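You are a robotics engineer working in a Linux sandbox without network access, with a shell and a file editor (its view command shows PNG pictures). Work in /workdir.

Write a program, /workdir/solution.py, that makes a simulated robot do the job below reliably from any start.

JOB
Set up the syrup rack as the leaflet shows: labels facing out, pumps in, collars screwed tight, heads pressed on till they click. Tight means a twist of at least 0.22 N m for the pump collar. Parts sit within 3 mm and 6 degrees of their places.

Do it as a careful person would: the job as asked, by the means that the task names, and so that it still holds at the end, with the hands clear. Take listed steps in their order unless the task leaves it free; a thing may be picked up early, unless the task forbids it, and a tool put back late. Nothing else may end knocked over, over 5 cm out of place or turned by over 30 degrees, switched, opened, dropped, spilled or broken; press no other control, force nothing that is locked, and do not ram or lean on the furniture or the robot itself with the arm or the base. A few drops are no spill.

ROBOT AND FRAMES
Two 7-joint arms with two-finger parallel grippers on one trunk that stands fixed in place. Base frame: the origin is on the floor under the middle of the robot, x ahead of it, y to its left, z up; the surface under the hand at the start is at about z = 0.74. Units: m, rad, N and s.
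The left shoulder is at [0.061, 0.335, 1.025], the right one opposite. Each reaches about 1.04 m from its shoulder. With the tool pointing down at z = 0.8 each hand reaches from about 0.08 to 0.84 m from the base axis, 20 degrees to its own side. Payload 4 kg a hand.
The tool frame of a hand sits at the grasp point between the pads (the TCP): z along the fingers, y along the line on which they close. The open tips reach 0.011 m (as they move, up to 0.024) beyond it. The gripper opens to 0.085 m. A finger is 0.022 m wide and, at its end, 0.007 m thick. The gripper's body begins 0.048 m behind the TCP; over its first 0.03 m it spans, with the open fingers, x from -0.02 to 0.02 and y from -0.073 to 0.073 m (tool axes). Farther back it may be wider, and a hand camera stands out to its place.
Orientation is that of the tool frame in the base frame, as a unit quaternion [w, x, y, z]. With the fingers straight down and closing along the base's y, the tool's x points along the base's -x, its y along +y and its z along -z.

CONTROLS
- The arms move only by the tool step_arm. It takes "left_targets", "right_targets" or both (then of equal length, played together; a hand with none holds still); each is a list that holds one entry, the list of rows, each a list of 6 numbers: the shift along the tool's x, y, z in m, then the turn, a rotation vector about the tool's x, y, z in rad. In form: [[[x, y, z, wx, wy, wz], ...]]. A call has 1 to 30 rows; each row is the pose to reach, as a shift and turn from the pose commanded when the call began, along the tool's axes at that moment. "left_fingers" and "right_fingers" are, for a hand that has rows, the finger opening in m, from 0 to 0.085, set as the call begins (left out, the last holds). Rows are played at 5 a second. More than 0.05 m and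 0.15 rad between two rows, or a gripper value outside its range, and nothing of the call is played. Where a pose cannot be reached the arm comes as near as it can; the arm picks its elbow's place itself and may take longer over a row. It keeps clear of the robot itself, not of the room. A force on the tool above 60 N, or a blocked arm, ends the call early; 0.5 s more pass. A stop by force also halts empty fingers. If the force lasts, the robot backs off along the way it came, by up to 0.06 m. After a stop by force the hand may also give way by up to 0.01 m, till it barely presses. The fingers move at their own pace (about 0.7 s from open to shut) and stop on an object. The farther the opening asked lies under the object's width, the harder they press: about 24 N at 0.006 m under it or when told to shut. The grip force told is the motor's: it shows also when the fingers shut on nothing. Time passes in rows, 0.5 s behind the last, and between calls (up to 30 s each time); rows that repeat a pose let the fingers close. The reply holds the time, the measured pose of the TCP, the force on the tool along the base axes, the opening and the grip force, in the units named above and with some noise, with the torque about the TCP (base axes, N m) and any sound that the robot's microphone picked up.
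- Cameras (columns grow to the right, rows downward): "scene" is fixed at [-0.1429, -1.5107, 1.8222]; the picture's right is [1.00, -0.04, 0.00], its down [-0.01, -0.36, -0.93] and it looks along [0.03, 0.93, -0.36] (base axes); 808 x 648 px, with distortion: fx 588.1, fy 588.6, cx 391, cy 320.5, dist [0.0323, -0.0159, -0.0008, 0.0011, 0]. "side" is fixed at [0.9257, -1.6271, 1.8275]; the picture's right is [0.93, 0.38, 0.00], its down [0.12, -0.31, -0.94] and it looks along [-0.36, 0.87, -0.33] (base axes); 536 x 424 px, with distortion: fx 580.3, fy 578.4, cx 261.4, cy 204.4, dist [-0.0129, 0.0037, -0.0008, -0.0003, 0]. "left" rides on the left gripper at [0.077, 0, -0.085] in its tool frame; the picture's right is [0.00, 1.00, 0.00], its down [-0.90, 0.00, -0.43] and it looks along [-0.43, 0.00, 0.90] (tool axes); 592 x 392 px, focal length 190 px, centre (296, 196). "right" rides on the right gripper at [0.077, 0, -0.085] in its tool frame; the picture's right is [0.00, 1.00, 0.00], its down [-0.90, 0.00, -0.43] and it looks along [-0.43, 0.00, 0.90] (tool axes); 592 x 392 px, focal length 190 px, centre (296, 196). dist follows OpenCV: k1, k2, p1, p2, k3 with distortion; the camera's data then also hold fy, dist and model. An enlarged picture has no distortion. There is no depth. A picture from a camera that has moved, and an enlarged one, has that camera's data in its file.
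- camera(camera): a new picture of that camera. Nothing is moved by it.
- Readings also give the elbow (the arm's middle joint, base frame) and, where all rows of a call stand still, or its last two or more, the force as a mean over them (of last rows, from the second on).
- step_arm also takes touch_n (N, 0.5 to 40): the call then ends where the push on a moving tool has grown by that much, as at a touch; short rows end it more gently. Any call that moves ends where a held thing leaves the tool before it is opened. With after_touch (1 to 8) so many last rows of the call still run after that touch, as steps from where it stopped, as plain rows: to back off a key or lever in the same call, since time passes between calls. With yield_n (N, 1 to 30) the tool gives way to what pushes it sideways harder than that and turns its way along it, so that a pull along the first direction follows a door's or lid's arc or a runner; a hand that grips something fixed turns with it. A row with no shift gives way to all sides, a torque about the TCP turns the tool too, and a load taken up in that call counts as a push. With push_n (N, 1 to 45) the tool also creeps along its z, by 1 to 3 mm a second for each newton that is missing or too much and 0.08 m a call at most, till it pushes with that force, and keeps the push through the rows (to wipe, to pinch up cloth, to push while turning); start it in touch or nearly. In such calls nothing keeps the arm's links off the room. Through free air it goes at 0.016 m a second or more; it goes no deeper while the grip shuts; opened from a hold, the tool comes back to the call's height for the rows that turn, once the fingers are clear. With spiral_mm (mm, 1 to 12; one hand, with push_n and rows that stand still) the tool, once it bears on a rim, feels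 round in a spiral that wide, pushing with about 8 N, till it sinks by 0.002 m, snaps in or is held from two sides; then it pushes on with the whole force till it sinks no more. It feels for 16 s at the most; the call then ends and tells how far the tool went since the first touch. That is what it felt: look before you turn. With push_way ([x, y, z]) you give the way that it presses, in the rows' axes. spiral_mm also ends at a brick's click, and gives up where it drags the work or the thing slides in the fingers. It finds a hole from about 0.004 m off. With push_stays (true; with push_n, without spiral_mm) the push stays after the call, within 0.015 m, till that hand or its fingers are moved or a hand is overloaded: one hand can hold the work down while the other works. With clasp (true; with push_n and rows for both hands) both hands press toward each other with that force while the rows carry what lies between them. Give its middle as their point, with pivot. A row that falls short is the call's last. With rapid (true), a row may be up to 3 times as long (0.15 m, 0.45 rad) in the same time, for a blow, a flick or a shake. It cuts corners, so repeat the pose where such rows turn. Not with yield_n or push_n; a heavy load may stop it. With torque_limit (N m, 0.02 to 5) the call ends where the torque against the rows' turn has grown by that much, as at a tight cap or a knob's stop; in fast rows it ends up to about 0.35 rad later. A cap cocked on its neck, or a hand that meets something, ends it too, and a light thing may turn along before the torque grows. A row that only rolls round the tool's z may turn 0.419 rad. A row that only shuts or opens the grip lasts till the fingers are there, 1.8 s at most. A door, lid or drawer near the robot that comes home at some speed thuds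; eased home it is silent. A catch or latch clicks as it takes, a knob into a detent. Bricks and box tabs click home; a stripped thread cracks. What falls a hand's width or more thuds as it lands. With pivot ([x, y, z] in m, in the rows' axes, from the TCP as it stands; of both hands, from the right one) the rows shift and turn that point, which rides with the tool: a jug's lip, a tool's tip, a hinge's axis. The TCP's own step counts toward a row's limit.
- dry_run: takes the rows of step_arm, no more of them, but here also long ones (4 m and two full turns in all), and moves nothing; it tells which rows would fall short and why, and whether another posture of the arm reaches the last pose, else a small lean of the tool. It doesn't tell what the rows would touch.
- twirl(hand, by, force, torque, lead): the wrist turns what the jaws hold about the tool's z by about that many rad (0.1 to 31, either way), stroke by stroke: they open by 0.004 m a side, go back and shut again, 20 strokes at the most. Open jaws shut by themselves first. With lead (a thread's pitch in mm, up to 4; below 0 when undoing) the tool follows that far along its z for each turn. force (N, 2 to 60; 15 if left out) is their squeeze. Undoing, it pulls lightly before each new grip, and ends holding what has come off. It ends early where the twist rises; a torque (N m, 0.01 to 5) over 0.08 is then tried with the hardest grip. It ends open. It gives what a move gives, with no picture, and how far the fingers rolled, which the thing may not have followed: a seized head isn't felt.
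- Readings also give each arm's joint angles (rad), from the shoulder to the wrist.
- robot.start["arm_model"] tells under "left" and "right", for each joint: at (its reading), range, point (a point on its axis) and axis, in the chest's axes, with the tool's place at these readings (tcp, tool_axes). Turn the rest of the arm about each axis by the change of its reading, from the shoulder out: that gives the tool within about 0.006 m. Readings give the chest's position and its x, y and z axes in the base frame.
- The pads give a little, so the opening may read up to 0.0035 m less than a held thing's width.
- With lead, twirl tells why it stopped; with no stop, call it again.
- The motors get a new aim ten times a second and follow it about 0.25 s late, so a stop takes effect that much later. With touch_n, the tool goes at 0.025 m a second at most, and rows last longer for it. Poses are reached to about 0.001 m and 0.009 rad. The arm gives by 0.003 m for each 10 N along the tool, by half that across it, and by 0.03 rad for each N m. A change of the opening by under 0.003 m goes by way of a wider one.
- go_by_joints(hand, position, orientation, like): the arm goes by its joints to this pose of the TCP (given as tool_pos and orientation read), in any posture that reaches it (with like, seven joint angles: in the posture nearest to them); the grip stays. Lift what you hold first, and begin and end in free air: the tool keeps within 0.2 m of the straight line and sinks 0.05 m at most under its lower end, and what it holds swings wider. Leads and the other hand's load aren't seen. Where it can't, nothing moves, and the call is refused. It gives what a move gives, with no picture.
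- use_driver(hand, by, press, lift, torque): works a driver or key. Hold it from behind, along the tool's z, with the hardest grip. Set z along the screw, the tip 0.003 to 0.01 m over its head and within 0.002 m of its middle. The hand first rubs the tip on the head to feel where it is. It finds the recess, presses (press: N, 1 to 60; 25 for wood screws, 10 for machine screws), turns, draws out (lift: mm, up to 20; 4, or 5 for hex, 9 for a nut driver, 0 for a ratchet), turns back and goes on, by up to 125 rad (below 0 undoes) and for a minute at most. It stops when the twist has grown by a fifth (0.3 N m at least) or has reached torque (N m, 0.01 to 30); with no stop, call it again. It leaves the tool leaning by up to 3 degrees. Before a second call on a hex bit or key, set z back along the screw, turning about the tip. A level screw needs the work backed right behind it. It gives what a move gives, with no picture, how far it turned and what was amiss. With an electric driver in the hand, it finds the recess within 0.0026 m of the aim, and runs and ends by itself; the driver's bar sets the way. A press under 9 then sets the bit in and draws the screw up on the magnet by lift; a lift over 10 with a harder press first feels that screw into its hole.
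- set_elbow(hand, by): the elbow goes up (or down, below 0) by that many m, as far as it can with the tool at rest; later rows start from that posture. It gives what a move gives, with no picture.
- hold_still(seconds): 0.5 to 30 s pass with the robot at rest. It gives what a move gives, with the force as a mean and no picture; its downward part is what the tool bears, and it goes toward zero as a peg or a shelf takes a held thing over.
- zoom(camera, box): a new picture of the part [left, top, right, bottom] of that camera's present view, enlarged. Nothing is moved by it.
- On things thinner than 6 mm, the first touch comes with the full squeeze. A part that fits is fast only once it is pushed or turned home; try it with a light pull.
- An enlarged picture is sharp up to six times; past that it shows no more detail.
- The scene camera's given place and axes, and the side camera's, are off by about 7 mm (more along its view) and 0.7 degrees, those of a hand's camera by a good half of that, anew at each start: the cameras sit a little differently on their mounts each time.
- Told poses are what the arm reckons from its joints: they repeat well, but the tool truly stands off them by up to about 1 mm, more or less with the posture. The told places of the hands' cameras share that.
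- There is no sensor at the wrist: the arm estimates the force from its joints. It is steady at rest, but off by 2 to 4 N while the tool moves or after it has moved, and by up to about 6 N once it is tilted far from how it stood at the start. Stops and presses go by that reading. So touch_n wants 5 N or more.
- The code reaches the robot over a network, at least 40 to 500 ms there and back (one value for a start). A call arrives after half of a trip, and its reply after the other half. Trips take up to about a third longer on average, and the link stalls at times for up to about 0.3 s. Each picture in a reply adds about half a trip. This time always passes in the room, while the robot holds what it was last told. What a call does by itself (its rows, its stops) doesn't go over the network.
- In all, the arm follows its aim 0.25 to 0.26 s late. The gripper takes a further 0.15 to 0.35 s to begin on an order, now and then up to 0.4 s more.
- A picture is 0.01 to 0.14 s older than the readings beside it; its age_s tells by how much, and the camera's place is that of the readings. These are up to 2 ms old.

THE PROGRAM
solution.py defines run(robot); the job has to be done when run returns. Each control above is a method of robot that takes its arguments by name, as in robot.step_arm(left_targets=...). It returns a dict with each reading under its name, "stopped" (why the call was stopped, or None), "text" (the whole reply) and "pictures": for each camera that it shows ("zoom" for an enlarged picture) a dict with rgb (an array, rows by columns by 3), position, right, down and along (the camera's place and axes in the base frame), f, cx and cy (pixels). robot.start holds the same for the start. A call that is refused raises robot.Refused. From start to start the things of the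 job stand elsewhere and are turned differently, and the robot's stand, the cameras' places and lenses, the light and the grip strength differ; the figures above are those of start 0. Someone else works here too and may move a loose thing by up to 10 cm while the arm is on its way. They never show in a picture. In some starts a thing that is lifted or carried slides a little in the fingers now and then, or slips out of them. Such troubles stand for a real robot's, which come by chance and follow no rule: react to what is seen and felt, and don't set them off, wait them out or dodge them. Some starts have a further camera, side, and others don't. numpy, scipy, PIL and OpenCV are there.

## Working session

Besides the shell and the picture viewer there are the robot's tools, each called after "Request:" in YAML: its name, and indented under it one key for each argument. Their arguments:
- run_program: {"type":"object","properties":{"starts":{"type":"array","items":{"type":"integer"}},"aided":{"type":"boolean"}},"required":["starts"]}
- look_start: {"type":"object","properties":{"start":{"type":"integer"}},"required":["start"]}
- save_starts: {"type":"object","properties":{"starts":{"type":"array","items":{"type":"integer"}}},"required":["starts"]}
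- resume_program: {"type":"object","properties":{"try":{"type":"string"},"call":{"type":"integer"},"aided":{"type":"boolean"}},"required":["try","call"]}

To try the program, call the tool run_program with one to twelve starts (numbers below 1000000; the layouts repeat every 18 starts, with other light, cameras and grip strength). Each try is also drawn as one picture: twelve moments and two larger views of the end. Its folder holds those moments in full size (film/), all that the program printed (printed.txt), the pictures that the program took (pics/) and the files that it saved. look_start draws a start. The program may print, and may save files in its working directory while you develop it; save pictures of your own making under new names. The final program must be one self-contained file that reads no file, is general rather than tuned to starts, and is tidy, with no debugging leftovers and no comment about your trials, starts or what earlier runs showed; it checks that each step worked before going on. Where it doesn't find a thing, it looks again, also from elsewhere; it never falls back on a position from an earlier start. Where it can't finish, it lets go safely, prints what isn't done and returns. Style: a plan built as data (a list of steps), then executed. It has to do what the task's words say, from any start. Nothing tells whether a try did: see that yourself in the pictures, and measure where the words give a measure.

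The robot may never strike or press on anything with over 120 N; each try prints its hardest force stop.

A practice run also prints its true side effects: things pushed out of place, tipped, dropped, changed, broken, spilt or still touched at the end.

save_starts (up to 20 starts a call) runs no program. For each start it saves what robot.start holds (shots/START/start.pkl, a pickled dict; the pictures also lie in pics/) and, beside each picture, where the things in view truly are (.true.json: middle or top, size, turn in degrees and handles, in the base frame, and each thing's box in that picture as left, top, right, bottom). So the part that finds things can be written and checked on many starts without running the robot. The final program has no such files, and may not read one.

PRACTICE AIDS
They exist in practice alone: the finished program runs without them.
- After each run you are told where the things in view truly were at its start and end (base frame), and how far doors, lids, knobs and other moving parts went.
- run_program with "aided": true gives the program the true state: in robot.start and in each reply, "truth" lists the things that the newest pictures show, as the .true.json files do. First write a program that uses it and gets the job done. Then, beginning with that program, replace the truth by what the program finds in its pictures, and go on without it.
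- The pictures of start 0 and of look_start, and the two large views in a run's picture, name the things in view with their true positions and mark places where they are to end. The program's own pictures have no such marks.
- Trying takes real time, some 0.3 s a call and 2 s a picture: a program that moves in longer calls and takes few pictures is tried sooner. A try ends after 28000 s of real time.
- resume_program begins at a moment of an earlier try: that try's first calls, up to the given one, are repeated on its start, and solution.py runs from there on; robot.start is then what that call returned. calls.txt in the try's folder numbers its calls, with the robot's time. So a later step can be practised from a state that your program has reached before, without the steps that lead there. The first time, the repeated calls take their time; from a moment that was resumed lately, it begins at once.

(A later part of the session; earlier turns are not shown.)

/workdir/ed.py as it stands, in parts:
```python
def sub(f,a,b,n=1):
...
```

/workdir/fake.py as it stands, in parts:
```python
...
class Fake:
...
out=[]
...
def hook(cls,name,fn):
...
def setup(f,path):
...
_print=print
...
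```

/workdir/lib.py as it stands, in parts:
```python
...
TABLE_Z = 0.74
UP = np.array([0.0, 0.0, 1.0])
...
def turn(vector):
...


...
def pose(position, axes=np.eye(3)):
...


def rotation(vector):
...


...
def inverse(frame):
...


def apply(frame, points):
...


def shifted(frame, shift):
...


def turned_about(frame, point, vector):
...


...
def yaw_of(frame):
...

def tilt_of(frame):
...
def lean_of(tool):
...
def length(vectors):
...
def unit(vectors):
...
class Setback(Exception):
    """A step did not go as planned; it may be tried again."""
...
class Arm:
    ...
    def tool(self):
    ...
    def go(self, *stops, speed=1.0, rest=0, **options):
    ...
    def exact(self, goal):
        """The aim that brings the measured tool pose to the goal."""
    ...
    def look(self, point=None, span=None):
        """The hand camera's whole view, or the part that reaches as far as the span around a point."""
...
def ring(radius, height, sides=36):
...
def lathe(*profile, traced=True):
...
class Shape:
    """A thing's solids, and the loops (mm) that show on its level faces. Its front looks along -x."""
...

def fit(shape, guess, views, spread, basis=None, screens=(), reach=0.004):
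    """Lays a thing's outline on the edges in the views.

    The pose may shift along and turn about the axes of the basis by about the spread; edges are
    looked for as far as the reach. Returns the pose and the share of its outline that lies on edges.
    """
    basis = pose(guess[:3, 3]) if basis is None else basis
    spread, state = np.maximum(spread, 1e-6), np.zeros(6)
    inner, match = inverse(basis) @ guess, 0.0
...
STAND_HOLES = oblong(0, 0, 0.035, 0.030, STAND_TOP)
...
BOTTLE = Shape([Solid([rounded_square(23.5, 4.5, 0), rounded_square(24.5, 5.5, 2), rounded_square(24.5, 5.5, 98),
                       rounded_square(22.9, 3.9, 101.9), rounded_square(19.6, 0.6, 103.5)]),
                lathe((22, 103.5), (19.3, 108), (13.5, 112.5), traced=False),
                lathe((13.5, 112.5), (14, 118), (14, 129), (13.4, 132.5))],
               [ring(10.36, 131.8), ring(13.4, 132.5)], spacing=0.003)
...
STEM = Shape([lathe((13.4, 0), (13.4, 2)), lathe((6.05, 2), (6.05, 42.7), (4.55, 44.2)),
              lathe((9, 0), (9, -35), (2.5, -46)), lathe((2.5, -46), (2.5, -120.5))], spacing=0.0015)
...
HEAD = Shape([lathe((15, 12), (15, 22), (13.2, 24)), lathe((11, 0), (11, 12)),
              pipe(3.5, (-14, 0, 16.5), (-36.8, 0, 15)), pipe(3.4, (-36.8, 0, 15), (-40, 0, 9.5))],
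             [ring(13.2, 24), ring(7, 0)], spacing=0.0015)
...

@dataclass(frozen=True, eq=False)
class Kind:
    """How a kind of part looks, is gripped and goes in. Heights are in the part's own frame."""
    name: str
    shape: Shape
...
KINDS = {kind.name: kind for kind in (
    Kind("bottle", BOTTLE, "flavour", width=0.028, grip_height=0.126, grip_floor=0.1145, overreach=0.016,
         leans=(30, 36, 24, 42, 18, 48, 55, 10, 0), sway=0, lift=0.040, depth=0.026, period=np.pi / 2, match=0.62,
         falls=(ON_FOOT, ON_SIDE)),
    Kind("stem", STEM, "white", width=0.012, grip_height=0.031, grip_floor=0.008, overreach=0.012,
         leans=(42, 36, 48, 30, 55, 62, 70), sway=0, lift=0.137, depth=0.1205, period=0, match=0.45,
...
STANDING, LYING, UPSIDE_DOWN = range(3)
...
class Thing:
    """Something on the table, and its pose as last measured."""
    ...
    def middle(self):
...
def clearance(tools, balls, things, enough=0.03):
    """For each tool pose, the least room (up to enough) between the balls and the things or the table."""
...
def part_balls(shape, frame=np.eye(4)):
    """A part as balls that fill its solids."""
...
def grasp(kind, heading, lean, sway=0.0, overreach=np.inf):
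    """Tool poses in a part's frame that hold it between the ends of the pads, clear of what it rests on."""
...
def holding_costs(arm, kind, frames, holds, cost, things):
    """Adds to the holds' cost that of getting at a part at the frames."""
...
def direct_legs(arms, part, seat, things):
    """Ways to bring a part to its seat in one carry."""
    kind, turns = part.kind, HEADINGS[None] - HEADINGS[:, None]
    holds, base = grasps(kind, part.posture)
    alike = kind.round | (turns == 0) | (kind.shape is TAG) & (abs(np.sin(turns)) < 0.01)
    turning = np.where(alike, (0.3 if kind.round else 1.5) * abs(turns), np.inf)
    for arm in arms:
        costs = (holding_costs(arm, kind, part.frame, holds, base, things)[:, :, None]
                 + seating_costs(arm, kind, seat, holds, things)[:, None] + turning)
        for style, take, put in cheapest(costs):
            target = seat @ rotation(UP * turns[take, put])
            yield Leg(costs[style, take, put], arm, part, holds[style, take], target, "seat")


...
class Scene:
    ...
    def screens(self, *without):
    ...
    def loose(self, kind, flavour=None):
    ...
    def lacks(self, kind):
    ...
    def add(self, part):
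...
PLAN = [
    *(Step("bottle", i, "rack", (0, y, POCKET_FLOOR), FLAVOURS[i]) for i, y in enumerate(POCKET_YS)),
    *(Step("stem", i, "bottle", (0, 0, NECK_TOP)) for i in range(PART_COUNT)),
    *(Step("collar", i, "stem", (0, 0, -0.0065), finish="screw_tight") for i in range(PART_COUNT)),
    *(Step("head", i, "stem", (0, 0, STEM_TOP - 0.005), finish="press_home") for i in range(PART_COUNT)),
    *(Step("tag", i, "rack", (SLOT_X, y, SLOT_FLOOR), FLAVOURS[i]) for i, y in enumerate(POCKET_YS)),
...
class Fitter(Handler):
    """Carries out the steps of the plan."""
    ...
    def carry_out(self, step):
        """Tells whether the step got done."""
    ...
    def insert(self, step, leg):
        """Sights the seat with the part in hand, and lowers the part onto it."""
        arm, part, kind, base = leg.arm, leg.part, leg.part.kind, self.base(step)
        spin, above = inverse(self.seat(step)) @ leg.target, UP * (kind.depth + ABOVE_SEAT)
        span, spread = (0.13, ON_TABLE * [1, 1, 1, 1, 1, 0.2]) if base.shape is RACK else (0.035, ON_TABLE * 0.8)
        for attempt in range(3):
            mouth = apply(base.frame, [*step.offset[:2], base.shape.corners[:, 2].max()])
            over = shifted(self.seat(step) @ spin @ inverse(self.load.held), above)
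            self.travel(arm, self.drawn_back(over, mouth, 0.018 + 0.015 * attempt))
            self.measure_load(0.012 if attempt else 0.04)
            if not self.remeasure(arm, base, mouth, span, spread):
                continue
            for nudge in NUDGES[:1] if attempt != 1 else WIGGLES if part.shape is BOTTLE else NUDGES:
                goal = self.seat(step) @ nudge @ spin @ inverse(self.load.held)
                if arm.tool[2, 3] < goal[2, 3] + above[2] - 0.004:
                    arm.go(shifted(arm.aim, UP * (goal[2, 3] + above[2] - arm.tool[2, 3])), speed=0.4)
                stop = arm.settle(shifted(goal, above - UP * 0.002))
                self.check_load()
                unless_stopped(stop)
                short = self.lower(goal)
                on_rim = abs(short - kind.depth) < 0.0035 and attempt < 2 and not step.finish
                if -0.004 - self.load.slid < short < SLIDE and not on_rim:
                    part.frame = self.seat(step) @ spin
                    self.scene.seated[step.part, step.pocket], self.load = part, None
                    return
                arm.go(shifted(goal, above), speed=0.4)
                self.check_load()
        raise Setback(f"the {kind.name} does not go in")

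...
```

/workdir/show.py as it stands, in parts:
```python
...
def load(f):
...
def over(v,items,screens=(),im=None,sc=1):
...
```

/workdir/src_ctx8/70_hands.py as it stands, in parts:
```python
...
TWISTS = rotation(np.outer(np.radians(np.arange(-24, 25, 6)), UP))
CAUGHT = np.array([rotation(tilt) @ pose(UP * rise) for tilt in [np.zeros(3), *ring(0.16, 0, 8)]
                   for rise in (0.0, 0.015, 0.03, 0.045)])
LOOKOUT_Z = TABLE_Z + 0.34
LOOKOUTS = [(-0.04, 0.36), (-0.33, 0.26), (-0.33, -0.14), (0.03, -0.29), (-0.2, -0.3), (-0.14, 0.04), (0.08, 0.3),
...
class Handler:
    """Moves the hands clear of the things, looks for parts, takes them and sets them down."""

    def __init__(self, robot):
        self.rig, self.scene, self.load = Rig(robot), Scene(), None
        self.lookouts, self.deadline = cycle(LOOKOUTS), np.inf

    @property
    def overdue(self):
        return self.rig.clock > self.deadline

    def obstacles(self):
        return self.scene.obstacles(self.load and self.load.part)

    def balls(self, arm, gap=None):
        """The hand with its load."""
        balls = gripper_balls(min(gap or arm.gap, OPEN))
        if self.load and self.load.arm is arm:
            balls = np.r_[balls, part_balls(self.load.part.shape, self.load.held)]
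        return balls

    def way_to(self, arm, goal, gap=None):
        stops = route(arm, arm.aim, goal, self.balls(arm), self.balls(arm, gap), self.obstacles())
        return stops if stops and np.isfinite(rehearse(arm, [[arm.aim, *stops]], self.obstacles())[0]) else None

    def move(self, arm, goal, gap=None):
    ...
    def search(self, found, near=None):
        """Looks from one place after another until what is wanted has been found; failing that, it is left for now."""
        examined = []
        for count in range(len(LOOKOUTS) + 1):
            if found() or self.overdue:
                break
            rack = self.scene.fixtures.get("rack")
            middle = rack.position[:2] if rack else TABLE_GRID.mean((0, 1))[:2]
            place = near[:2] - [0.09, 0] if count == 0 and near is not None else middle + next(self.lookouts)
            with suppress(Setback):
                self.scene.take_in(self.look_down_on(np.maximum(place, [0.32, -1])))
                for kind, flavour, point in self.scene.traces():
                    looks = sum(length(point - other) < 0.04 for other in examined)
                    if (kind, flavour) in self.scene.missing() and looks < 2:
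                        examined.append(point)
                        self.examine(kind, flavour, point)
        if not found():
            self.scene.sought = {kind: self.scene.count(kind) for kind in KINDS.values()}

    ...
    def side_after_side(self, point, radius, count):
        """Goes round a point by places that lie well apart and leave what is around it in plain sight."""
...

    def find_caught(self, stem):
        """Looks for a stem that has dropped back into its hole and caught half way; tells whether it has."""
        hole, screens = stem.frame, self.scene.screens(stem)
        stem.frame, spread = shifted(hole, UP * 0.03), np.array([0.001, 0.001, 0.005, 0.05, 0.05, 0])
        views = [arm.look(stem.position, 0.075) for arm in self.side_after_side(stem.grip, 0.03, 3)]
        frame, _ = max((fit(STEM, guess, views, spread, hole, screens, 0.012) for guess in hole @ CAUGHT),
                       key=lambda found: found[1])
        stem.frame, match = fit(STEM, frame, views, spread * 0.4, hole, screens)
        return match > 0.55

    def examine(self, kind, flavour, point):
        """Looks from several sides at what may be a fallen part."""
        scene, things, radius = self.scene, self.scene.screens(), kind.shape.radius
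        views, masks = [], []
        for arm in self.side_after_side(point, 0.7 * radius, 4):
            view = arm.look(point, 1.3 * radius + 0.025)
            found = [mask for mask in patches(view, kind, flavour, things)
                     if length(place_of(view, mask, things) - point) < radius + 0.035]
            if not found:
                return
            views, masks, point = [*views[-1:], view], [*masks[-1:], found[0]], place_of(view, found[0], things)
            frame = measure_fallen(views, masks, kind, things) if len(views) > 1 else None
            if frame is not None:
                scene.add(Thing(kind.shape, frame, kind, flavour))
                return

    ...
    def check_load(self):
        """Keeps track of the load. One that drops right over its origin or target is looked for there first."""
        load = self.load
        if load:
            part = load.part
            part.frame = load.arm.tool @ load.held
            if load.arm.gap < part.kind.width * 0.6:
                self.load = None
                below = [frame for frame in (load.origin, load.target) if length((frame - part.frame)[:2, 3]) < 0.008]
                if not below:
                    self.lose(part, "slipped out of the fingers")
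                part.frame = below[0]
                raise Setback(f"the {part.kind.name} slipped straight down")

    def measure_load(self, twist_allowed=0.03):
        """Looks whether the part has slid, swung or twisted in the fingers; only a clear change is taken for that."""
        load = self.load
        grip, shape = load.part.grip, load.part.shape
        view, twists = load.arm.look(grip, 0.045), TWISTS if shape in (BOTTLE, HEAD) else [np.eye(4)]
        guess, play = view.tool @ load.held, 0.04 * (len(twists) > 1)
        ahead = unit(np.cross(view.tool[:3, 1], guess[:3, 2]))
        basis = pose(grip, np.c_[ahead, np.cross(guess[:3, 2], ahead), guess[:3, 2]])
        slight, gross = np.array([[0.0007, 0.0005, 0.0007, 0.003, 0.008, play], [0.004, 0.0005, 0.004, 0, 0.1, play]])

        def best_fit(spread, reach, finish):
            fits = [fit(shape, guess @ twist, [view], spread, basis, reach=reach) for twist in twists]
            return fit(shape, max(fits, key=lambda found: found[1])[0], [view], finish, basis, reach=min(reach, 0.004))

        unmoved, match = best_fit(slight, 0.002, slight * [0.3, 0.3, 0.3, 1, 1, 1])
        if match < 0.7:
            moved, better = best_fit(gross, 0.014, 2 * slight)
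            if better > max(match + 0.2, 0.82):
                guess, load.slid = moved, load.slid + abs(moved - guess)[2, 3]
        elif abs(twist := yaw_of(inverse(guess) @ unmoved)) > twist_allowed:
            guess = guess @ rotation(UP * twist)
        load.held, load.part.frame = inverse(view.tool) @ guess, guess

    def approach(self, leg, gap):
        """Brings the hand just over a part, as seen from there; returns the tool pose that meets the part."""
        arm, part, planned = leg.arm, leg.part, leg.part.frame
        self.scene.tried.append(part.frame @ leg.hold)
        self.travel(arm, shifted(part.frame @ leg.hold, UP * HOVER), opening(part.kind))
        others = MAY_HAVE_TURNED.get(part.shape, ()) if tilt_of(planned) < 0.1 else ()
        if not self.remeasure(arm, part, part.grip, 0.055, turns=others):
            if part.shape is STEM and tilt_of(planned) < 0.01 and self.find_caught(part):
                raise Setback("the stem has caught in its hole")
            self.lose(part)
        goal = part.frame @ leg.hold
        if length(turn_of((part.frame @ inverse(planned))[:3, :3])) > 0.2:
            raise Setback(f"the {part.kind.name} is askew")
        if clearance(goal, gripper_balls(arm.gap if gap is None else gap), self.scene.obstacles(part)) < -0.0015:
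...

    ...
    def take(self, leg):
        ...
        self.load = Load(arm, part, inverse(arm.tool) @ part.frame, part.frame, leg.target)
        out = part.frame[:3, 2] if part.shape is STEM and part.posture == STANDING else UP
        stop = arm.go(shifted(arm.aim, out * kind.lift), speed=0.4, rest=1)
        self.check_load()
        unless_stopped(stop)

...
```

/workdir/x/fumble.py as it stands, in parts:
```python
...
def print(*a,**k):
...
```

```bash
cd /workdir && cat > t.py <<'EOF'
import pickle,show
from lib import *
np.set_printoptions(precision=4,suppress=True)
kind=KINDS['stem']; held=inverse(grasp(kind,np.radians(-40),np.radians(42)))
for n in (228,237,264,273):
    v=show.load(f'runs/025_start119/p{n:03d}.pkl'); guess=v.tool@held; grip=apply(guess,UP*kind.grip_height)
    ahead = unit(np.cross(v.tool[:3, 1], guess[:3, 2])); basis = pose(grip, np.c_[ahead, np.cross(guess[:3, 2], ahead), guess[:3, 2]])
    print(n,[x['centre'] for x in v.truth if 'stem' in x['name']][-1])
    for s in (-.3,-.15,0,.15,.3):
        g=turned_about(guess,grip,v.tool[:3,1]*s)
        f,m=fit(STEM,g,[v],[0.004, 0.0005, 0.004, 0, 0.1, 0],basis,reach=.014); f2,m2=fit(STEM,f,[v],2*np.array([0.0007, 0.0005, 0.0007, 0.003, 0.008, 0]),basis)
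        h,k=fit(STEM,g,[v],[0.001, 0.0005, 0.001, 0, 0.06, 0],basis,reach=.004); h2,k2=fit(STEM,h,[v],2*np.array([0.0007, 0.0005, 0.0007, 0.003, 0.008, 0]),basis)
        print('  ',s,'%.2f %.2f'%(m,m2),apply(f2,STEM.middle),'%.1f'%np.degrees(tilt_of(f2)),'| %.2f %.2f'%(k,k2),apply(h2,STEM.middle),'%.1f'%np.degrees(tilt_of(h2)))
EOF
python3 t.py
```

```text
228 [0.676, 0.081, 0.975]
   -0.3 0.26 0.29 [0.6603 0.0964 0.9835] 17.5 | 0.14 0.18 [0.6516 0.1014 0.9789] 20.4
   -0.15 0.77 0.77 [0.6704 0.0871 0.9711] 1.4 | 0.23 0.25 [0.6585 0.0984 0.9774] 14.7
   0 0.66 0.76 [0.6706 0.087  0.9686] 1.5 | 0.45 0.69 [0.6684 0.0886 0.9746] 1.5
   0.15 0.88 0.89 [0.6758 0.0819 0.9734] 7.5 | 0.87 0.89 [0.6758 0.0819 0.9736] 7.5
   0.3 0.47 0.47 [0.6899 0.0701 0.982 ] 20.5 | 0.72 0.54 [0.6885 0.0722 0.9785] 18.6
237 [0.664, 0.09, 0.976]
   -0.3 0.13 0.12 [0.6338 0.1163 0.9847] 26.7 | 0.13 0.10 [0.639  0.112  0.9802] 21.5
   -0.15 0.57 0.63 [0.6533 0.0983 0.9896] 4.8 | 0.26 0.31 [0.6517 0.1014 0.9769] 10.6
   0 0.67 0.67 [0.657  0.0955 0.9672] 0.8 | 0.63 0.79 [0.6578 0.096  0.975 ] 0.9
   0.15 0.78 0.84 [0.663  0.0901 0.9755] 7.3 | 0.90 0.91 [0.6634 0.0906 0.9739] 7.2
   0.3 0.36 0.50 [0.6763 0.0805 0.9771] 18.5 | 0.53 0.50 [0.6758 0.0809 0.9787] 18.1
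264 [0.653, 0.1, 0.976]
   -0.3 0.53 0.47 [0.6408 0.11   0.9759] 7.6 | 0.13 0.13 [0.6305 0.1185 0.9784] 17.7
   -0.15 0.39 0.65 [0.6447 0.1068 0.9756] 0.5 | 0.24 0.27 [0.6348 0.1146 0.9768] 13.5
   0 0.60 0.79 [0.6457 0.1058 0.9678] 1.1 | 0.59 0.69 [0.6448 0.1067 0.9747] 0.3
   0.15 0.81 0.83 [0.6559 0.0963 0.9632] 10.9 | 0.61 0.82 [0.6503 0.1013 0.9748] 6.5
   0.3 0.25 0.25 [0.6659 0.0891 0.9762] 20.5 | 0.37 0.31 [0.6653 0.0894 0.979 ] 19.9
273 [0.686, -0.231, 0.969]
   -0.3 0.04 0.08 [ 0.6577 -0.2083  0.9718] 18.1 | 0.06 0.09 [ 0.6628 -0.2118  0.97  ] 14.6
   -0.15 0.39 0.83 [ 0.6848 -0.231   0.969 ] 6.8 | 0.61 0.64 [ 0.6709 -0.2202  0.968 ] 7.4
   0 0.74 0.87 [ 0.6793 -0.2253  0.9578] 1.2 | 0.67 0.67 [ 0.6769 -0.2233  0.9687] 2.8
   0.15 0.98 0.90 [ 0.6855 -0.232   0.9718] 8.5 | 0.95 0.91 [ 0.6856 -0.2319  0.9705] 8.5
   0.3 0.80 0.78 [ 0.6888 -0.2347  0.9571] 10.6 | 0.68 0.82 [ 0.6863 -0.2333  0.9675] 9.1
```

```bash
cd /workdir && cat src/50_plan.py; grep -n "def measure_fallen" -A42 src/45_fallen.py; grep -n "def turned_about" -A4 src/00_head.py
```

```text
# ---------------------------------------------------------------------------- planning

REACH, TOO_NEAR, HOVER, ABOVE_SEAT = 0.718, 0.29, 0.055, 0.014


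def clearance(tools, balls, things, enough=0.03):
    """For each tool pose, the least room (up to enough) between the balls and the things or the table."""
    tools = np.asarray(tools)
    centres = apply(tools.reshape(-1, 4, 4), balls[:, :3])
    radii = np.broadcast_to(balls[:, 3], centres.shape[:2])
    room = np.minimum(centres[..., 2] - TABLE_Z - radii, enough)
    room[(room > 0.0008) & (radii < 0.0071)] = enough       # the fingertips may come close to the table
    flat, radii, least = centres.reshape(-1, 3), radii.ravel(), room.reshape(-1)
    low = np.flatnonzero(flat[:, 2] - radii < TABLE_Z + 0.24)
    for thing in things:
        corners = apply(thing.frame, thing.shape.corners)
        near = low if corners[:, 2].max() < TABLE_Z + 0.21 else np.arange(len(flat))
        for axis in range(3):
            value, swell = flat[near, axis], radii[near] + enough
            near = near[(value > corners[:, axis].min() - swell) & (value < corners[:, axis].max() + swell)]
        if len(near):
            local = apply(inverse(thing.frame), flat[near])
            gaps = np.min([solid.distance(local) for solid in thing.shape.solids], 0) - radii[near]
            least[near] = np.minimum(least[near], gaps)
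    return room.min(1).reshape(tools.shape[:-2])


def part_balls(shape, frame=np.eye(4)):
    """A part as balls that fill its solids."""
    balls = []
    for solid in shape.solids:
        radius = max(solid.half.min(), 0.005)
        spans = [np.linspace(-1, 1, int(np.ceil(1.5 * (half - radius) / radius)) + 1) * (half - radius)
                 if half > 1.1 * radius else [0.0] for half in solid.half]
        grid = np.stack(np.meshgrid(*spans), -1).reshape(-1, 3)
        if solid.turned:
            grid[:, :2] *= np.minimum(1, max(solid.half[0] - radius, 0) / (length(grid[:, :2]) + 1e-9))[:, None]
        radii = np.full(len(grid), radius * (1 if solid.turned else 1.3))
        balls.append(np.c_[apply(frame, grid + solid.middle), radii])
    return np.concatenate(balls)


def strain(arm, tools):
    """How awkward tool poses are for the arm with its elbow up; infinite where it cannot reach."""
    wrist = arm.wrist(tools)
    span = length(wrist)
    bend = np.arccos(np.clip((span ** 2 + FOREARM ** 2 - UPPER_ARM ** 2) / (2 * span * FOREARM), -1, 1))
    slope = (np.arcsin(wrist[..., 2] / span) - bend)[..., None]
    out = unit(wrist * [1, 1, 0])
    forearm, under = out * np.cos(slope) + UP * np.sin(slope), out * np.sin(slope) - UP * np.cos(slope)
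    fingers, camera = tools[..., :3, 2], tools[..., :3, 0]
    ahead, down = (fingers * forearm).sum(-1), (fingers * under).sum(-1)
    heading = unit((camera * (1 - fingers[..., 2:]) + fingers * camera[..., 2:]) * [1, 1, 0])
    twist = np.arccos(np.clip((heading * out).sum(-1), -1, 1))
    cost = (np.clip(span - 0.69, 0, None) / 0.03) ** 2 + 3 * np.clip(0.2 - down, 0, None) + 0.3 * twist ** 2
    possible = (span < REACH) & (span > TOO_NEAR) & (ahead > np.cos(1.88)) & (twist < 2.85)
    return np.where(possible & (wrist[..., 0] > 0.15) & (fingers[..., 2] < -0.3), cost, np.inf)


def posture_cost(joints):
    return 0.5 * joints[..., 2] ** 2 + 0.15 * joints[..., 4] ** 2 + np.clip(0.2 - joints[..., 5], 0, 0.5)


def within_reach(arm, tool):
    """The pose drawn in toward the shoulder as far as it must be."""
    wrist = arm.wrist(tool)
    level = np.sqrt(max(REACH ** 2 - wrist[2] ** 2, 0.01))
    return shifted(tool, -unit(wrist * [1, 1, 0]) * max(length(wrist[:2]) - level, 0))


def route(arm, start, goal, balls_at_start, balls, things):
    """Stops of the lowest way from start to goal that keeps clear of the things; None if there is none."""
    ends = np.array([clearance(start, np.r_[balls_at_start, balls], things), clearance(goal, balls, things)])
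    low = min(start[2, 3], goal[2, 3])
    for height in np.r_[low, np.arange(low + 0.03, TABLE_Z + 0.42, 0.03)] if ends[1] > -0.002 else []:
        lifted = [within_reach(arm, shifted(end, UP * (height - end[2, 3]))) for end in (start, goal)
                  if height > end[2, 3] + 0.005]
        way = arm.path([start, *lifted, goal], 0.4)
        away = np.stack([length(way[:, :3, 3] - end[:3, 3]) for end in (start, goal)], 1)
        needed = np.minimum((ends - 0.003 + 0.15 * np.clip(away - 0.06, 0, None)).min(1), 0.018)
        rising = np.any([length(way[:, :2, 3] - end[:2, 3]) < 0.002 for end in (start, goal)], 0)
        needed[rising] = np.minimum(needed[rising], min(0.005, ends.min() - 0.001))
        if (clearance(way, balls, things) >= needed).all() and (
                clearance(way[:12], balls_at_start, things) >= needed[:12]).all():
            return [*lifted, goal]
    return None


def rehearse(arm, ways, things, joints=None):
    """Cost of each way (a list of stops) as the arm would go it; infinite where it would stick or brush a thing."""
    paths = [arm.path(way) for way in ways]
    count = max(map(len, paths))
    padded = np.stack([np.concatenate([path, np.repeat(path[-1:], count - len(path), 0)]) for path in paths])
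    track, kept = arm.follow(arm.joints if joints is None else joints, padded)
    places = arm.chain(track[:, ::2].reshape(-1, 7))[1]
    links = pose(np.stack([places[:, 3], (places[:, 3] + places[:, 4]) / 2, places[:, 4]], 1))
    room = clearance(links, np.array([[0, 0, 0, 0.052]]), things).reshape(len(ways), -1).min(1)
    swing = abs(np.diff(track, axis=1, prepend=track[:, :1])).max(2)
    cost = 0.02 * np.array([len(path) for path in paths]) + np.clip(swing - 0.22, 0, None).sum(1)
    return np.where(kept & (room > 0.01), cost + posture_cost(track[:, -1]), np.inf)


def vantages(arm, point, things):
    """Free tool poses from which the arm's camera sees a point from aside, and what each costs."""
    bearing = np.arctan2(*(point - arm.shoulder)[1::-1])
    side, away, heading, lean = (grid.ravel() for grid in np.meshgrid(
        np.radians(np.arange(0, 360, 20)), [0.12, 0.17, 0.23], bearing + np.radians([-50, -25, 0, 25, 50]),
        np.radians([5, 25, 45, 60])))
    axes = leaning(heading, lean)
    eyes = np.c_[point[0] + away * np.cos(side), point[1] + away * np.sin(side), np.full(len(side), TABLE_Z + 0.31)]
    tools = pose(eyes - axes @ CAMERA[:3, 3], axes)
    x, y, z = apply(inverse(tools @ CAMERA), point).T
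    cost = strain(arm, tools) + 3 * length(tools[:, :3, 3] - arm.aim[:3, 3]) + length(axes[:, :, 0] - arm.aim[:3, 0])
    usable = (abs(x) < 1.1 * z) & (y > -0.7 * z) & (y < 0.05 * z) & np.isfinite(cost)
    usable[usable] = clearance(tools[usable], gripper_balls(OPEN), things) > 0.018
    return tools[usable], cost[usable]
92:def measure_fallen(views, masks, kind, things):
93-    """The pose of a part that may lie any way, flat on the table unless it fits far better otherwise; or None."""
94-    shape, best, record = kind.shape, None, kind.match + 0.55
95-    middle = meeting_point(views, map(centre_of, masks))
96-    turns = pose(UP * TABLE_Z, turn(np.radians(np.arange(0, 360, 20))[:, None] * UP))
97-    rests = np.concatenate([turns @ resting(shape, down) for down in kind.falls])
98-    grounds = [open_ground(view, things) | mask for view, mask in zip(views, masks)]
99-
100-    def sunk(frame):
101-        return max(TABLE_Z - apply(frame, shape.corners)[:, 2].min(), 0)
102-
103-    def rated(frame, match=0.0):
104-        drawn = [silhouette(view, [Thing(shape, frame)]) & ground for view, ground in zip(views, grounds)]
105-        overlap = np.mean([np.count_nonzero(a & b) / np.count_nonzero(a | b) for a, b in zip(drawn, masks)])
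106-        return match + overlap - 0.5 * (match < kind.match) - 50 * max(sunk(frame) - 0.003, 0), frame
107-
108-    for free in (np.array([1, 1, 0, 0, 0, 1]), np.ones(6)):
109-        guesses = shifted(rests, (middle - apply(rests, shape.filling.mean(0))) * free[:3])
110-        field = [rated(frame) for frame in cover(shape, guesses, views, masks, free)]
111-        for count, reach in ((40, 0.007), (12, 0.005), (4, 0.003)):
112-            spread = free * [0.5, 0.5, 0.5, 20, 20, 15] * reach
113-            field = [rated(*fit(shape, frame, views, spread, pose(middle), things, reach))
114-                     for _, frame in sorted(field, key=lambda entry: -entry[0])[:count]]
115-        score, frame = max(field, key=lambda entry: entry[0])
116-        if score > record:
117-            best, record = shifted(frame, UP * sunk(frame)), score + 0.12
118-    if best is not None and shape is BOTTLE and tilt_of(best) > 0.8:
119-        return neck_up(views, best, things)
120-    return lettering_up(views[-1], best) if best is not None and shape is TAG else best
63:def turned_about(frame, point, vector):
64-    spin = turn(vector)
65-    return pose(point - spin @ point, spin) @ frame
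66-
67-
```

```bash
cd /workdir && cat > t.py <<'EOF'
from ed import sub
sub('70','''CAUGHT = np.array([rotation(tilt) @ pose(UP * rise) for tilt in [np.zeros(3), *ring(0.16, 0, 8)]
                   for rise in (0.0, 0.015, 0.03, 0.045)])
''','')
s=open('src/70_hands.py').read(); a=s.index('    def find_caught'); b=s.index('    def examine')
sub('70',s[a:b],'''    def look_into_stand(self):
        """Looks for missing stems in the stand's holes, where one that has dropped back may lean over."""
        scene, kind, views = self.scene, KINDS["stem"], []
        holes = [Thing(ROOM_TO_LEAN, hole) for hole in scene.fixtures["stand"].frame @ pose(STAND_HOLES)
                 if all(length(stem.middle[:2] - hole[:2, 3]) > 0.02 for stem in scene.loose(kind))]
        zones, scene.zones = scene.zones, scene.zones + holes
        with suppress(Setback):
            for arm in self.side_after_side(np.mean([hole.middle for hole in holes], 0), 0.03, 3):
                views.append([arm.look(hole.middle, 0.075) for hole in holes])
        scene.zones = zones
        for hole, close in zip(holes, zip(*views)):
            frame, match = measure_in_hole(close, hole.frame, scene.screens())
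            if match > 0.55 and scene.lacks(kind):
                scene.add(Thing(STEM, frame, kind))

''')
sub('70','''        examined = []
        for count''','''        examined = []
        if KINDS["stem"] in self.scene.upset and self.scene.lacks(KINDS["stem"]):
            self.look_into_stand()
        for count''')
sub('70','''            if part.shape is STEM and tilt_of(planned) < 0.01 and self.find_caught(part):
                raise Setback("the stem has caught in its hole")
''','')
sub('70','''                below = [frame for frame in (load.origin, load.target) if length((frame - part.frame)[:2, 3]) < 0.008]
''','''                places = [load.target] if part.shape is STEM else [load.origin, load.target]
                below = [frame for frame in places if length((frame - part.frame)[:2, 3]) < 0.008]
''')
sub('70','''        out = part.frame[:3, 2] if part.shape is STEM and part.posture == STANDING else UP
        stop = arm.go(shifted(arm.aim, out * kind.lift), speed=0.4, rest=1)
''','''        tools = arm.exact(part.way_out @ inverse(self.load.held))
        stop = arm.go(*tools[1:], shifted(tools[-1], UP * kind.lift), speed=0.4, rest=1)
''')
s=open('src/70_hands.py').read(); a=s.index('    def measure_load'); b=s.index('    def approach')
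sub('70',s[a:b],'''    def measure_load(self, in_doubt=False):
        """Looks whether the part has slid, swung or twisted in the fingers; only a clear change is taken for that."""
        load, (margin, twist_allowed) = self.load, (0.1, 0.012) if in_doubt else (0.2, 0.04)
        grip, shape = load.part.grip, load.part.shape
        view, twists = load.arm.look(grip, 0.045), TWISTS if shape in (BOTTLE, HEAD) else np.eye(4)[None]
        guess, play = view.tool @ load.held, 0.04 * (len(twists) > 1)
        ahead = unit(np.cross(view.tool[:3, 1], guess[:3, 2]))
        basis = pose(grip, np.c_[ahead, np.cross(guess[:3, 2], ahead), guess[:3, 2]])
        slight, gross = np.array([[0.0007, 0.0005, 0.0007, 0.003, 0.008, play], [0.004, 0.0005, 0.004, 0, 0.1, play]])

        def best_fit(guesses, spread, reach, finish):
            fits = [fit(shape, frame, [view], spread, basis, reach=reach) for frame in guesses]
            return fit(shape, best_of(fits)[0], [view], finish, basis, reach=min(reach, 0.004))

        unmoved, match = best_fit(guess @ twists, slight, 0.002, slight * [0.3, 0.3, 0.3, 1, 1, 1])
        if match < 0.9 - margin:
            swung = [turned_about(guess, grip, view.tool[:3, 1] * swing) for swing in SWINGS]
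            moved, better = best_of([best_fit(guess @ twists, gross, 0.014, 2 * slight),
                                     best_fit(swung, gross * [0.25, 1, 0.25, 1, 0.6, 1], 0.004, 2 * slight)])
            if better > max(match + margin, 0.82):
                guess, load.slid, match = moved, load.slid + abs(moved - guess)[2, 3], 0.0
        if match > 0.7 and abs(twist := yaw_of(inverse(guess) @ unmoved)) > twist_allowed:
            guess = guess @ rotation(UP * twist)
        load.held, load.part.frame = inverse(view.tool) @ guess, guess

''')
sub('70','''LOOKOUT_Z = ''','''SWINGS = (-0.36, -0.24, -0.12, 0.12, 0.24, 0.36)
LOOKOUT_Z = ''')
sub('80','self.measure_load(0.012 if attempt else 0.04)','self.measure_load(in_doubt=attempt > 0)')
sub('30','''def fit(shape, guess, views''','''def best_of(fits):
    return max(fits, key=lambda found: found[1])


def fit(shape, guess, views''')
sub('35','''

@dataclass(frozen=True, eq=False)
class Kind''','''ROOM_TO_LEAN = Shape([lathe((60, 0), (60, 78))])        # over a hole of the stand


@dataclass(frozen=True, eq=False)
class Kind''')
sub('35','''    @property
    def posture(self):''','''    @property
    def way_out(self):
        """The poses that it goes through before it is lifted: a stem that leans in its hole has to be righted."""
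        tilt = tilt_of(self.frame)
        caught = self.shape is STEM and 0.05 < tilt < 1.1 and self.middle[2] > TABLE_Z + 0.1
        righting = unit(np.cross(self.frame[:3, 2], UP)) * tilt
        return np.array([shifted(turned_about(self.frame, self.middle, share * righting), UP * 0.012 * share)
                         for share in np.linspace(0, 1, 4 if caught else 1)])

    @property
    def posture(self):''')
sub('55','''(holding_costs(arm, kind, part.frame, holds, base, things)[:, :, None]
''','''(holding_costs(arm, kind, part.way_out[:, None, None], holds, base, things).max(0)[:, :, None]
''')
open('src/45_fallen.py','a').write('''

def measure_in_hole(views, hole, things):
    """Pose and match of a stem in a hole of the stand: hanging in it, or caught on the rim and leaning over."""
    hanging = fit(STEM, hole, views, np.array([0.0015, 0.0015, 0, 0, 0, 0]), hole, things)
    if hanging[1] > 0.7:
        return hanging
    spread = np.array([0.002, 0.002, 0.002, 0.06, 0.06, 0])
    guesses = [hole @ pose(UP * (0.021 * tilt - 0.0175), turn(way)) @ pose(-STEM.middle)
               for tilt in (0.25, 0.41, 0.57, 0.73) for way in ring(tilt, 0, int(36 * tilt))]
    frame, _ = best_of(fit(STEM, guess, views, spread, hole, things, 0.008) for guess in guesses)
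    return best_of([hanging, fit(STEM, frame, views, spread / 2, hole, things)])
''')
EOF
python3 t.py; ./build.sh; grep -n "key=lambda found: found\[1\])" src/*.py; cat fall.py; sed -n 1,60p fake.py
```

```text
src/30_shapes.py:178:    return max(fits, key=lambda found: found[1])
src/40_find.py:88:                    for yaw in yaws), key=lambda found: found[1])
src/40_find.py:97:               key=lambda found: found[1])[0]
"""fall.py kind count seed: offline recovery planning for randomly fallen parts"""
import sys
_n=__name__; __name__='x'; exec(open('fake.py').read()); __name__=_n
print=lambda *a:0
kn,count,seed=sys.argv[1],int(sys.argv[2]),int(sys.argv[3]); kind=KINDS[kn]
def forget(old,sc,p):
    if legs[-1][1:5]=='drag': return
    p.frame=upright(*p.position[:2],TABLE_Z,yaw_of(p.frame)); p.label_votes=np.array([1.,0,0,0])
hook(Scene,'forget',forget)
legs=[]
def take2(old,f,leg,*a): legs.append('%s%s:%.0f/%.0f'%(leg.arm.name[0],leg.act[:5],leg.cost,np.degrees(np.arccos(-leg.hold[2,2])*np.sign(lean_of(leg.hold))))); return old(f,leg,*a)
hook(Handler,'approach',take2)
def haul(f,leg):
    part.kind=BOTTLE_BY_BODY; leg.part=part
    try: f.stage(leg)
    finally: part.kind=kind
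Handler.haul=haul
for n in range(seed,seed+count):
    rng=np.random.default_rng(n); i=list(KINDS).index(kn)*4+rng.integers(4); s=rng.choice([4,7,10,11,12,15])
    f=setup(Fitter(Fake()),f'runs/017_start{s}/s{i:02d}.pkl'); sc=f.scene; step=PLAN[i]; sc.overviews=[0]
    if not sc.loose(kind,step.flavour) or not f.base(step): continue
    part=sc.loose(kind,step.flavour)[0]; rack=sc.fixtures['rack'].position
    falls=[d for d in kind.falls if d!=ON_FOOT]
    while True:
        k=rng.integers(len(falls)); a=rng.uniform(); p=part.position*a+(1-a)*f.seat(step)[:3,3]+rng.normal(size=3)*.04
        on=abs(p[0]-rack[0]+.018)<.05 and abs(p[1]-rack[1])<.17
        fr=upright(p[0],p[1],TABLE_Z+.032*on,rng.uniform(0,7))@resting(kind.shape,falls[k])
        if clearance(shifted(fr,UP*.003),np.c_[np.r_[kind.shape.filling,kind.shape.corners],np.zeros(len(kind.shape.filling)+len(kind.shape.corners))],sc.obstacles(part))>0: break
    part.frame=fr; del out[:]; del legs[:]; t0=time.time(); m=part.middle-rack
    ok=f.carry_out(step)
    _print(n,'ok ' if ok else 'BAD',f's{s}.{i} f{k} ({m[0]*1e3:.0f},{m[1]*1e3:.0f},{m[2]*1e3:.0f}) z>{np.degrees(np.arctan2(fr[1,2],fr[0,2])):.0f}',*legs[:7],*[o[:40] for o in out if o.startswith(('SET','NOTK'))][:3],f'{time.time()-t0:.0f}s',flush=True)
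"""fake.py [-v] state.pkl ... : runs the plan on a kinematic robot with perfect perception"""
import sys,time,os
os.environ['OMP_NUM_THREADS']=os.environ['OPENBLAS_NUM_THREADS']='1'
exec(compile(open('lib.py').read(),'lib.py','exec')); exec(open('x/state.py').read())
V='-v' in sys.argv
class Fake:
    class Refused(Exception): pass
    def __init__(s): s.start=pickle.load(open('shots/0/start.pkl','rb')); s.r=dict(s.start); s.t=0; s.n=0; s.turn={}; s.grip={}
    def put(s,a,q):
        T=a.chain(q[None])[0][0]; s.r[a.name+'_joint angles']=q; s.r[a.name+'_tool_pos']=T[:3,3]; s.r[a.name+'_orientation']=np.roll(Rotation.from_matrix(T[:3,:3]).as_quat(),1); return T
    def go_by_joints(s,hand,position,orientation,like):
        a=s.arms[hand]; g=pose(position,Rotation.from_quat(np.roll(orientation,-1)).as_matrix()); q=np.array(like,float)
        tr,ok=a.follow(q,a.path([a.chain(q[None])[0][0],g],.5)[None]); s.cmd[hand]=s.put(a,tr[0,-1]); s.t+=5; log('J'+hand[0]); return dict(s.r)
    def hold_still(s,seconds): s.t+=seconds; return dict(s.r)
    def step_arm(s,**k):
        s.n+=1; s.r['heard']='snap' if 'push_n' in k else ''; s.r['stopped']=None
        for h,a in s.arms.items():
            if h+'_targets' not in k: continue
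            rows=np.array(k[h+'_targets'][0]); P=s.cmd[h]@pose(rows[:,:3],turn(rows[:,3:])); Q=np.r_[[s.cmd[h]],P]; D=inverse(Q[:-1])@Q[1:]; m=3 if k.get('rapid') else 1
            assert len(rows)<=30 and length(D[:,:3,3]).max()<.05*m and length(turn_of(D[:,:3,:3])).max()<.15*m,(length(D[:,:3,3]),length(turn_of(D[:,:3,:3])))
            s.t+=max(len(rows)*.2,length(D[:,:3,3]).sum()/.025*('touch_n' in k))+.9
            if h+'_fingers' in k:
                g=k[h+'_fingers']; s.t+=.6*(len(rows)==1); near=[p for p in s.f.scene.parts if length(apply(p.frame,UP*p.kind.grip_height)-s.cmd[h][:3,3])<.025 and g<p.kind.width]
                s.grip[h]=near[0] if near else None; s.grip[h]=max(near,key=lambda p:p.kind.width) if near else None; s.r[h+'_finger_gap']=s.grip[h].kind.width if near else g
            p=s.grip.get(h); s.r[h+'_torque']=[0,0,0]
            if p and p.shape is COLLAR and p in s.f.scene.seated.values():
                s.turn[p]=s.turn.get(p,0)-turn_of(Q[1:,:3,:3]@np.swapaxes(Q[:-1,:3,:3],1,2))[:,2].sum()
                if s.turn[p]>12.9: s.r[h+'_torque']=[0,0,.4]; s.r[h+'_finger_gap']=.0374+.0005*np.sin(12*s.turn[p])
            tr,ok=a.follow(np.array(s.r[h+'_joint angles']),P[None])
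            if not ok[0] and not k.get('rapid'): log('NOTKEPT',at(P[-1]),tr[0,-1].round(1))
            room=clearance(P,gripper_balls(s.r[h+'_finger_gap']),s.f.scene.obstacles(p)).min()
            if room<0: log('ROOM%.1f'%(room*1e3))
            s.put(a,tr[0,-1]); s.cmd[h]=P[-1]
        return dict(s.r)
out=[]
def log(*a):
    out.append(' '.join(map(str,a)))
def hook(cls,name,fn):
    old=getattr(cls,name); setattr(cls,name,lambda *a,**k:fn(old,*a,**k))
def read_label(old,sc,arm,b):
    eye=apply(arm.tool,CAMERA[:3,3]); b.true=getattr(b,'true',yaw_of(b.frame))
    for k in range(4):
        side=b.frame@upright(0,0,0,k*np.pi/2)
        if label_slant(side,eye)>.22: b.label_votes[k]+=1 if k==0 else -1
    return True
def lower(old,f,goal,*a,**k): f.load.arm.go(goal,speed=.15,touch_n=8); return 0.
hook(Scene,"astray",lambda *a:[]); hook(Scene,"label_in_front",lambda *a:True); hook(Arm,"look",lambda *a:None)
def take(old,f,leg,*a):
    if V or leg.cost>8 or leg.act!='seat': log(leg_text(leg))
    return old(f,leg,*a)
hook(Scene,'take_in',lambda *a:None); hook(Scene,'read_label',read_label); hook(Handler,'remeasure',lambda *a,**k:True); hook(Handler,'measure_load',lambda *a,**k:True)
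hook(Handler,'lower',lower); hook(Handler,'approach',take); hook(Setback,'__init__',lambda old,s,*a:(log('SETBACK',*a),old(s,*a))[1]); looks_bare=lambda *a:True
exec(open('x/fakemore.py').read()) if os.path.exists('x/fakemore.py') else 0
def setup(f,path):
    st=load_state(path); r=f.rig.robot; f.scene=st['scene']; r.f=f; r.arms={a.name:a for a in f.rig.arms}; r.cmd={}
    for a,(m,aim,q) in zip(f.rig.arms,st['arms']): a.aim=r.cmd[a.name]=r.put(a,q)
    f.rig.reply=dict(r.r); return f
_print=print
if __name__=='__main__':
  print=lambda *a:log(*a) if 'Not done' in str(a) else 0
```

```bash
cd /workdir && sed -n 82,98p src/40_find.py; cat > cg3.py <<'EOF'
import sys
_n=__name__; __name__='x'; exec(open('fake.py').read()); __name__=_n
print=lambda *a:0
legs=[]
def take2(old,f,leg,*a): legs.append('%s%s:%.0f/%.0f'%(leg.arm.name[0],leg.act[:5],leg.cost,np.degrees(lean_of(leg.hold)))+'*'*(leg.part is part)); return old(f,leg,*a)
hook(Handler,'approach',take2)
for n in range(int(sys.argv[1]),int(sys.argv[2])):
    rng=np.random.default_rng(n); s=rng.choice([108,109,110,111,112,113,114,116,129,135,153])
    f=setup(Fitter(Fake()),f'runs/024_start{s}/s04.pkl'); sc=f.scene; sc.overviews=[0]
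    stems=sc.loose(KINDS['stem']); k=rng.integers(4); part=stems[k]; hole=part.frame
    while True:
        t=np.radians(rng.uniform(20,48)); a=rng.uniform(0,7)
        part.frame=hole@pose(UP*(0.021*t-0.0175),turn(t*np.array([np.cos(a),np.sin(a),0])))@pose(-STEM.middle)
        if clearance(part.frame,part_balls(Shape(STEM.solids[:2])),[p for p in stems if p is not part])>0: break
    del out[:]; del legs[:]; d=np.degrees(np.arctan2(part.frame[1,2],part.frame[0,2]))
    ok=[f.carry_out(st) for st in PLAN[4:8]]
    _print(n,'ok ' if all(ok) else 'BAD',s,k,'t%.0f d%.0f'%(np.degrees(t),d),*legs[:7],*[o[:40] for o in out if o.startswith(('SET','NOTK','ROOM'))][:3],flush=True)
EOF
(timeout 560 python3 cg3.py 0 24 > /tmp/a0 2>&1 & timeout 560 python3 ml.py 'runs/024_*' > /tmp/a1 2>&1; wait); cat /tmp/a0 /tmp/a1
```

```text
def measure_standing(view, kind, position, screens=()):
    """The best fit of an upright part near that position, at any turn."""
    spread = np.array([0.002, 0.002, 0, 0, 0, 0 if kind.round else 0.12])
    yaws = [0.0] if kind.round else np.arange(0, kind.period - 0.01, np.radians(15))
    frame, _ = max((fit(kind.shape, upright(*position, yaw), [view], spread, screens=screens, reach=0.006)
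                    for yaw in yaws), key=lambda found: found[1])
    return fit(kind.shape, frame, [view], spread * 0.5, screens=screens)


def measure_leaflet(views, rack):
    guesses = [rack.frame @ shifted(LEAFLET_ON_RACK, [x, y, 0])
               for x in (-0.007, 0.007) for y in np.linspace(-0.05, 0.05, 11)]
    spread = np.array([0.005, 0.005, 0, 0, 0, 0.02])
    return max((fit(SHEET, guess, views, spread, screens=[rack], reach=0.012) for guess in guesses),
               key=lambda found: found[1])[0]

0 ok  135 2 t28 d-73 lseat:1/42 rseat:1/36 rseat:1/42* rseat:1/36 ROOM-0.3 ROOM-5.0
1 ok  113 2 t47 d-32 rseat:1/42* rseat:1/42 rseat:1/36 lseat:1/42 ROOM-0.9 ROOM-5.7
2 ok  135 1 t28 d-123 rseat:1/42 rseat:1/42 lseat:1/48* lseat:1/48 ROOM-0.5 ROOM-4.6
3 ok  129 0 t27 d-129 lseat:1/42 rseat:1/36 rseat:1/42 rseat:2/42* ROOM-0.1 ROOM-4.3
4 ok  116 3 t34 d-58 rseat:1/36 rseat:1/36 rseat:1/36* rseat:1/36 ROOM-2.2
5 ok  116 3 t43 d117 rseat:1/36 rseat:1/36 rseat:2/36* rseat:1/36 ROOM-0.5 ROOM-5.7
6 ok  112 2 t30 d58 lseat:1/42 rseat:1/36* rseat:1/42 rseat:1/36 ROOM-1.2
7 ok  153 2 t45 d-139 lseat:2/50* lseat:1/42 rseat:1/36 rseat:1/36 ROOM-0.9 ROOM-7.0
8 ok  116 1 t48 d38 rseat:1/42* rseat:1/36 rseat:1/36 rseat:1/36
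9 ok  112 3 t28 d152 rseat:1/42 rseat:1/36 rseat:1/42 rseat:2/42* ROOM-0.4 ROOM-5.1
10 ok  129 3 t26 d-118 lseat:1/42 rseat:1/36 rseat:1/36 rseat:1/36* ROOM-3.4
11 ok  109 0 t34 d151 lseat:1/42 lseat:1/42 rseat:1/36 rseat:2/42* ROOM-2.0 ROOM-4.1
12 ok  114 1 t47 d-14 rseat:3/50* lseat:1/42 lseat:1/42 lseat:0/42 ROOM-3.5
13 ok  135 3 t44 d-125 lseat:1/42 rseat:1/36 rseat:1/36 rseat:2/42* ROOM-0.1 ROOM-4.5
14 ok  109 3 t30 d-168 lseat:1/42 lseat:1/42 lseat:1/42 lseat:2/48* ROOM-0.6 ROOM-2.5
15 ok  153 2 t43 d48 lseat:1/42 rseat:1/42* rseat:1/36 rseat:1/36
16 ok  113 2 t32 d-52 lseat:1/42 lseat:1/42 lseat:1/42 rseat:1/36* ROOM-1.3 ROOM-3.6
17 ok  129 3 t25 d134 lseat:1/42 rseat:1/36 rseat:1/42* rseat:1/36 ROOM-3.1
18 ok  135 1 t40 d23 rseat:1/42 rseat:1/36 rseat:2/48* rseat:1/36 ROOM-1.8
19 ok  114 1 t46 d20 lseat:2/50* lseat:1/42 lseat:1/42 lseat:1/42 ROOM-3.6
20 ok  135 1 t33 d-41 rseat:1/42* rseat:1/42 rseat:1/36 rseat:1/36 ROOM-1.7 ROOM-6.2
21 ok  111 3 t37 d-166 lseat:1/42 lseat:1/42 lseat:1/42 rseat:3/42* ROOM-2.6 ROOM-4.4
22 ok  129 1 t26 d-54 rseat:1/42 rseat:1/42* rseat:1/36 rseat:1/36 ROOM-4.9
23 ok  108 2 t38 d-38 lseat:1/42 lseat:1/42 rseat:1/42* rseat:1/36 ROOM-3.2 ROOM-6.0
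024 108 b:-0.0 0.0 0.0 -0.0 s:.[#152 m0.74] . . .[#208 m0.76] c:. . . . h:-0.0 -0.0 0.0 -0.0 t:. . . .
024 109 b:-3.7[#52 m0.95] 0.0 3.1[#156 m0.96] 0.0 s:. . . . c:. . . . h:-0.0 -0.0 -9.4[#600 m0.98] 0.0 t:.[#641 m0.94 d[  4   0 -13] t1] . .[#701 m0.72] .[#725 m0.78 d[  6  -2 -15] t1]
024 110 b:-0.0 -0.0 0.0 -0.0 s:. . .[#257 m0.71] . c:. . . . h:-9.1[#573 m0.79 d[-3  1 -1] t1] 0.0 0.0 -0.0 t:.[#659 m0.61 d[  6  -2 -17] t0] .[#689 m0.61 d[ 4  0 -5] t0] .[#714 m0.69 d[ 6  0 -7] t0] .[#750 m0.22] . .[#791 m0.79 d[  6  -2 -16] t2]
024 111 b:-0.0 0.0 0.0 -0.0 s:.[#166 m0.77] . .[#203 m0.79] .[#223 m0.68] c:. . . . h:-0.0 -0.0 -0.0 0.0 t:. . . .
024 112 b:-0.0 0.0 4.5[#90 m0.99] -0.0 s:. . . . c:. . . . h:-0.0 0.0 -0.0 8.7[#579 m0.98] t:.[#599 m0.66 d[  5  -1 -17] t1] . .[#663 m0.92 d[ 0 -3 -3] t10] .
024 113 b:0.0 0.0 -0.0 -4.2[#116 m0.95] s:. . . . c:. . . . h:0.0 0.0 -0.0 20.9[#578 m0.81] t:. . . .
024 114 b:0.0 0.0 0.0 -0.0 s:. . . . c:. . . . h:-0.0 -0.0 21.0[#505 m0.89] 0.0 t:. . . .
024 115 b:0.0 -0.0 -0.0 0.0 s:. .[#164 m0.81 d[  1   0 -13] t1] . c:. . . h:22.1[#654 m0.97] -0.0 0.0 t:.[#714 m0.68] .[#732 m0.68 d[ 4  0 -4] t0] .[#764 m0.93 d[ 5  2 -2] t10] .
024 116 b:0.0 0.0 -0.0 0.0 s:. . . . c:. . . . h:-0.0 -0.0 0.0 0.0 t:. . . .
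024 129 b:-0.0 0.0 -0.0 -0.0 s:. .[#181 m0.71] . . c:. . . . h:0.0 0.0 -0.0 0.0 t:. . . .
024 135 b:0.0 0.0 0.0 -0.0 s:. . . . c:. . . . h:-0.0 0.0 -0.0 0.0 t:.[#584 m0.92 d[ 0 -1 -5] t11] .[#602 m0.74 d[ 5  0 -6] t0] . .
024 153 b:0.0 -0.0 0.0 0.0 s:. .[#177 m0.71] . . c:. . . . h:0.0 0.0 -0.0 13.0[#617 m0.95] t:. . . .
```

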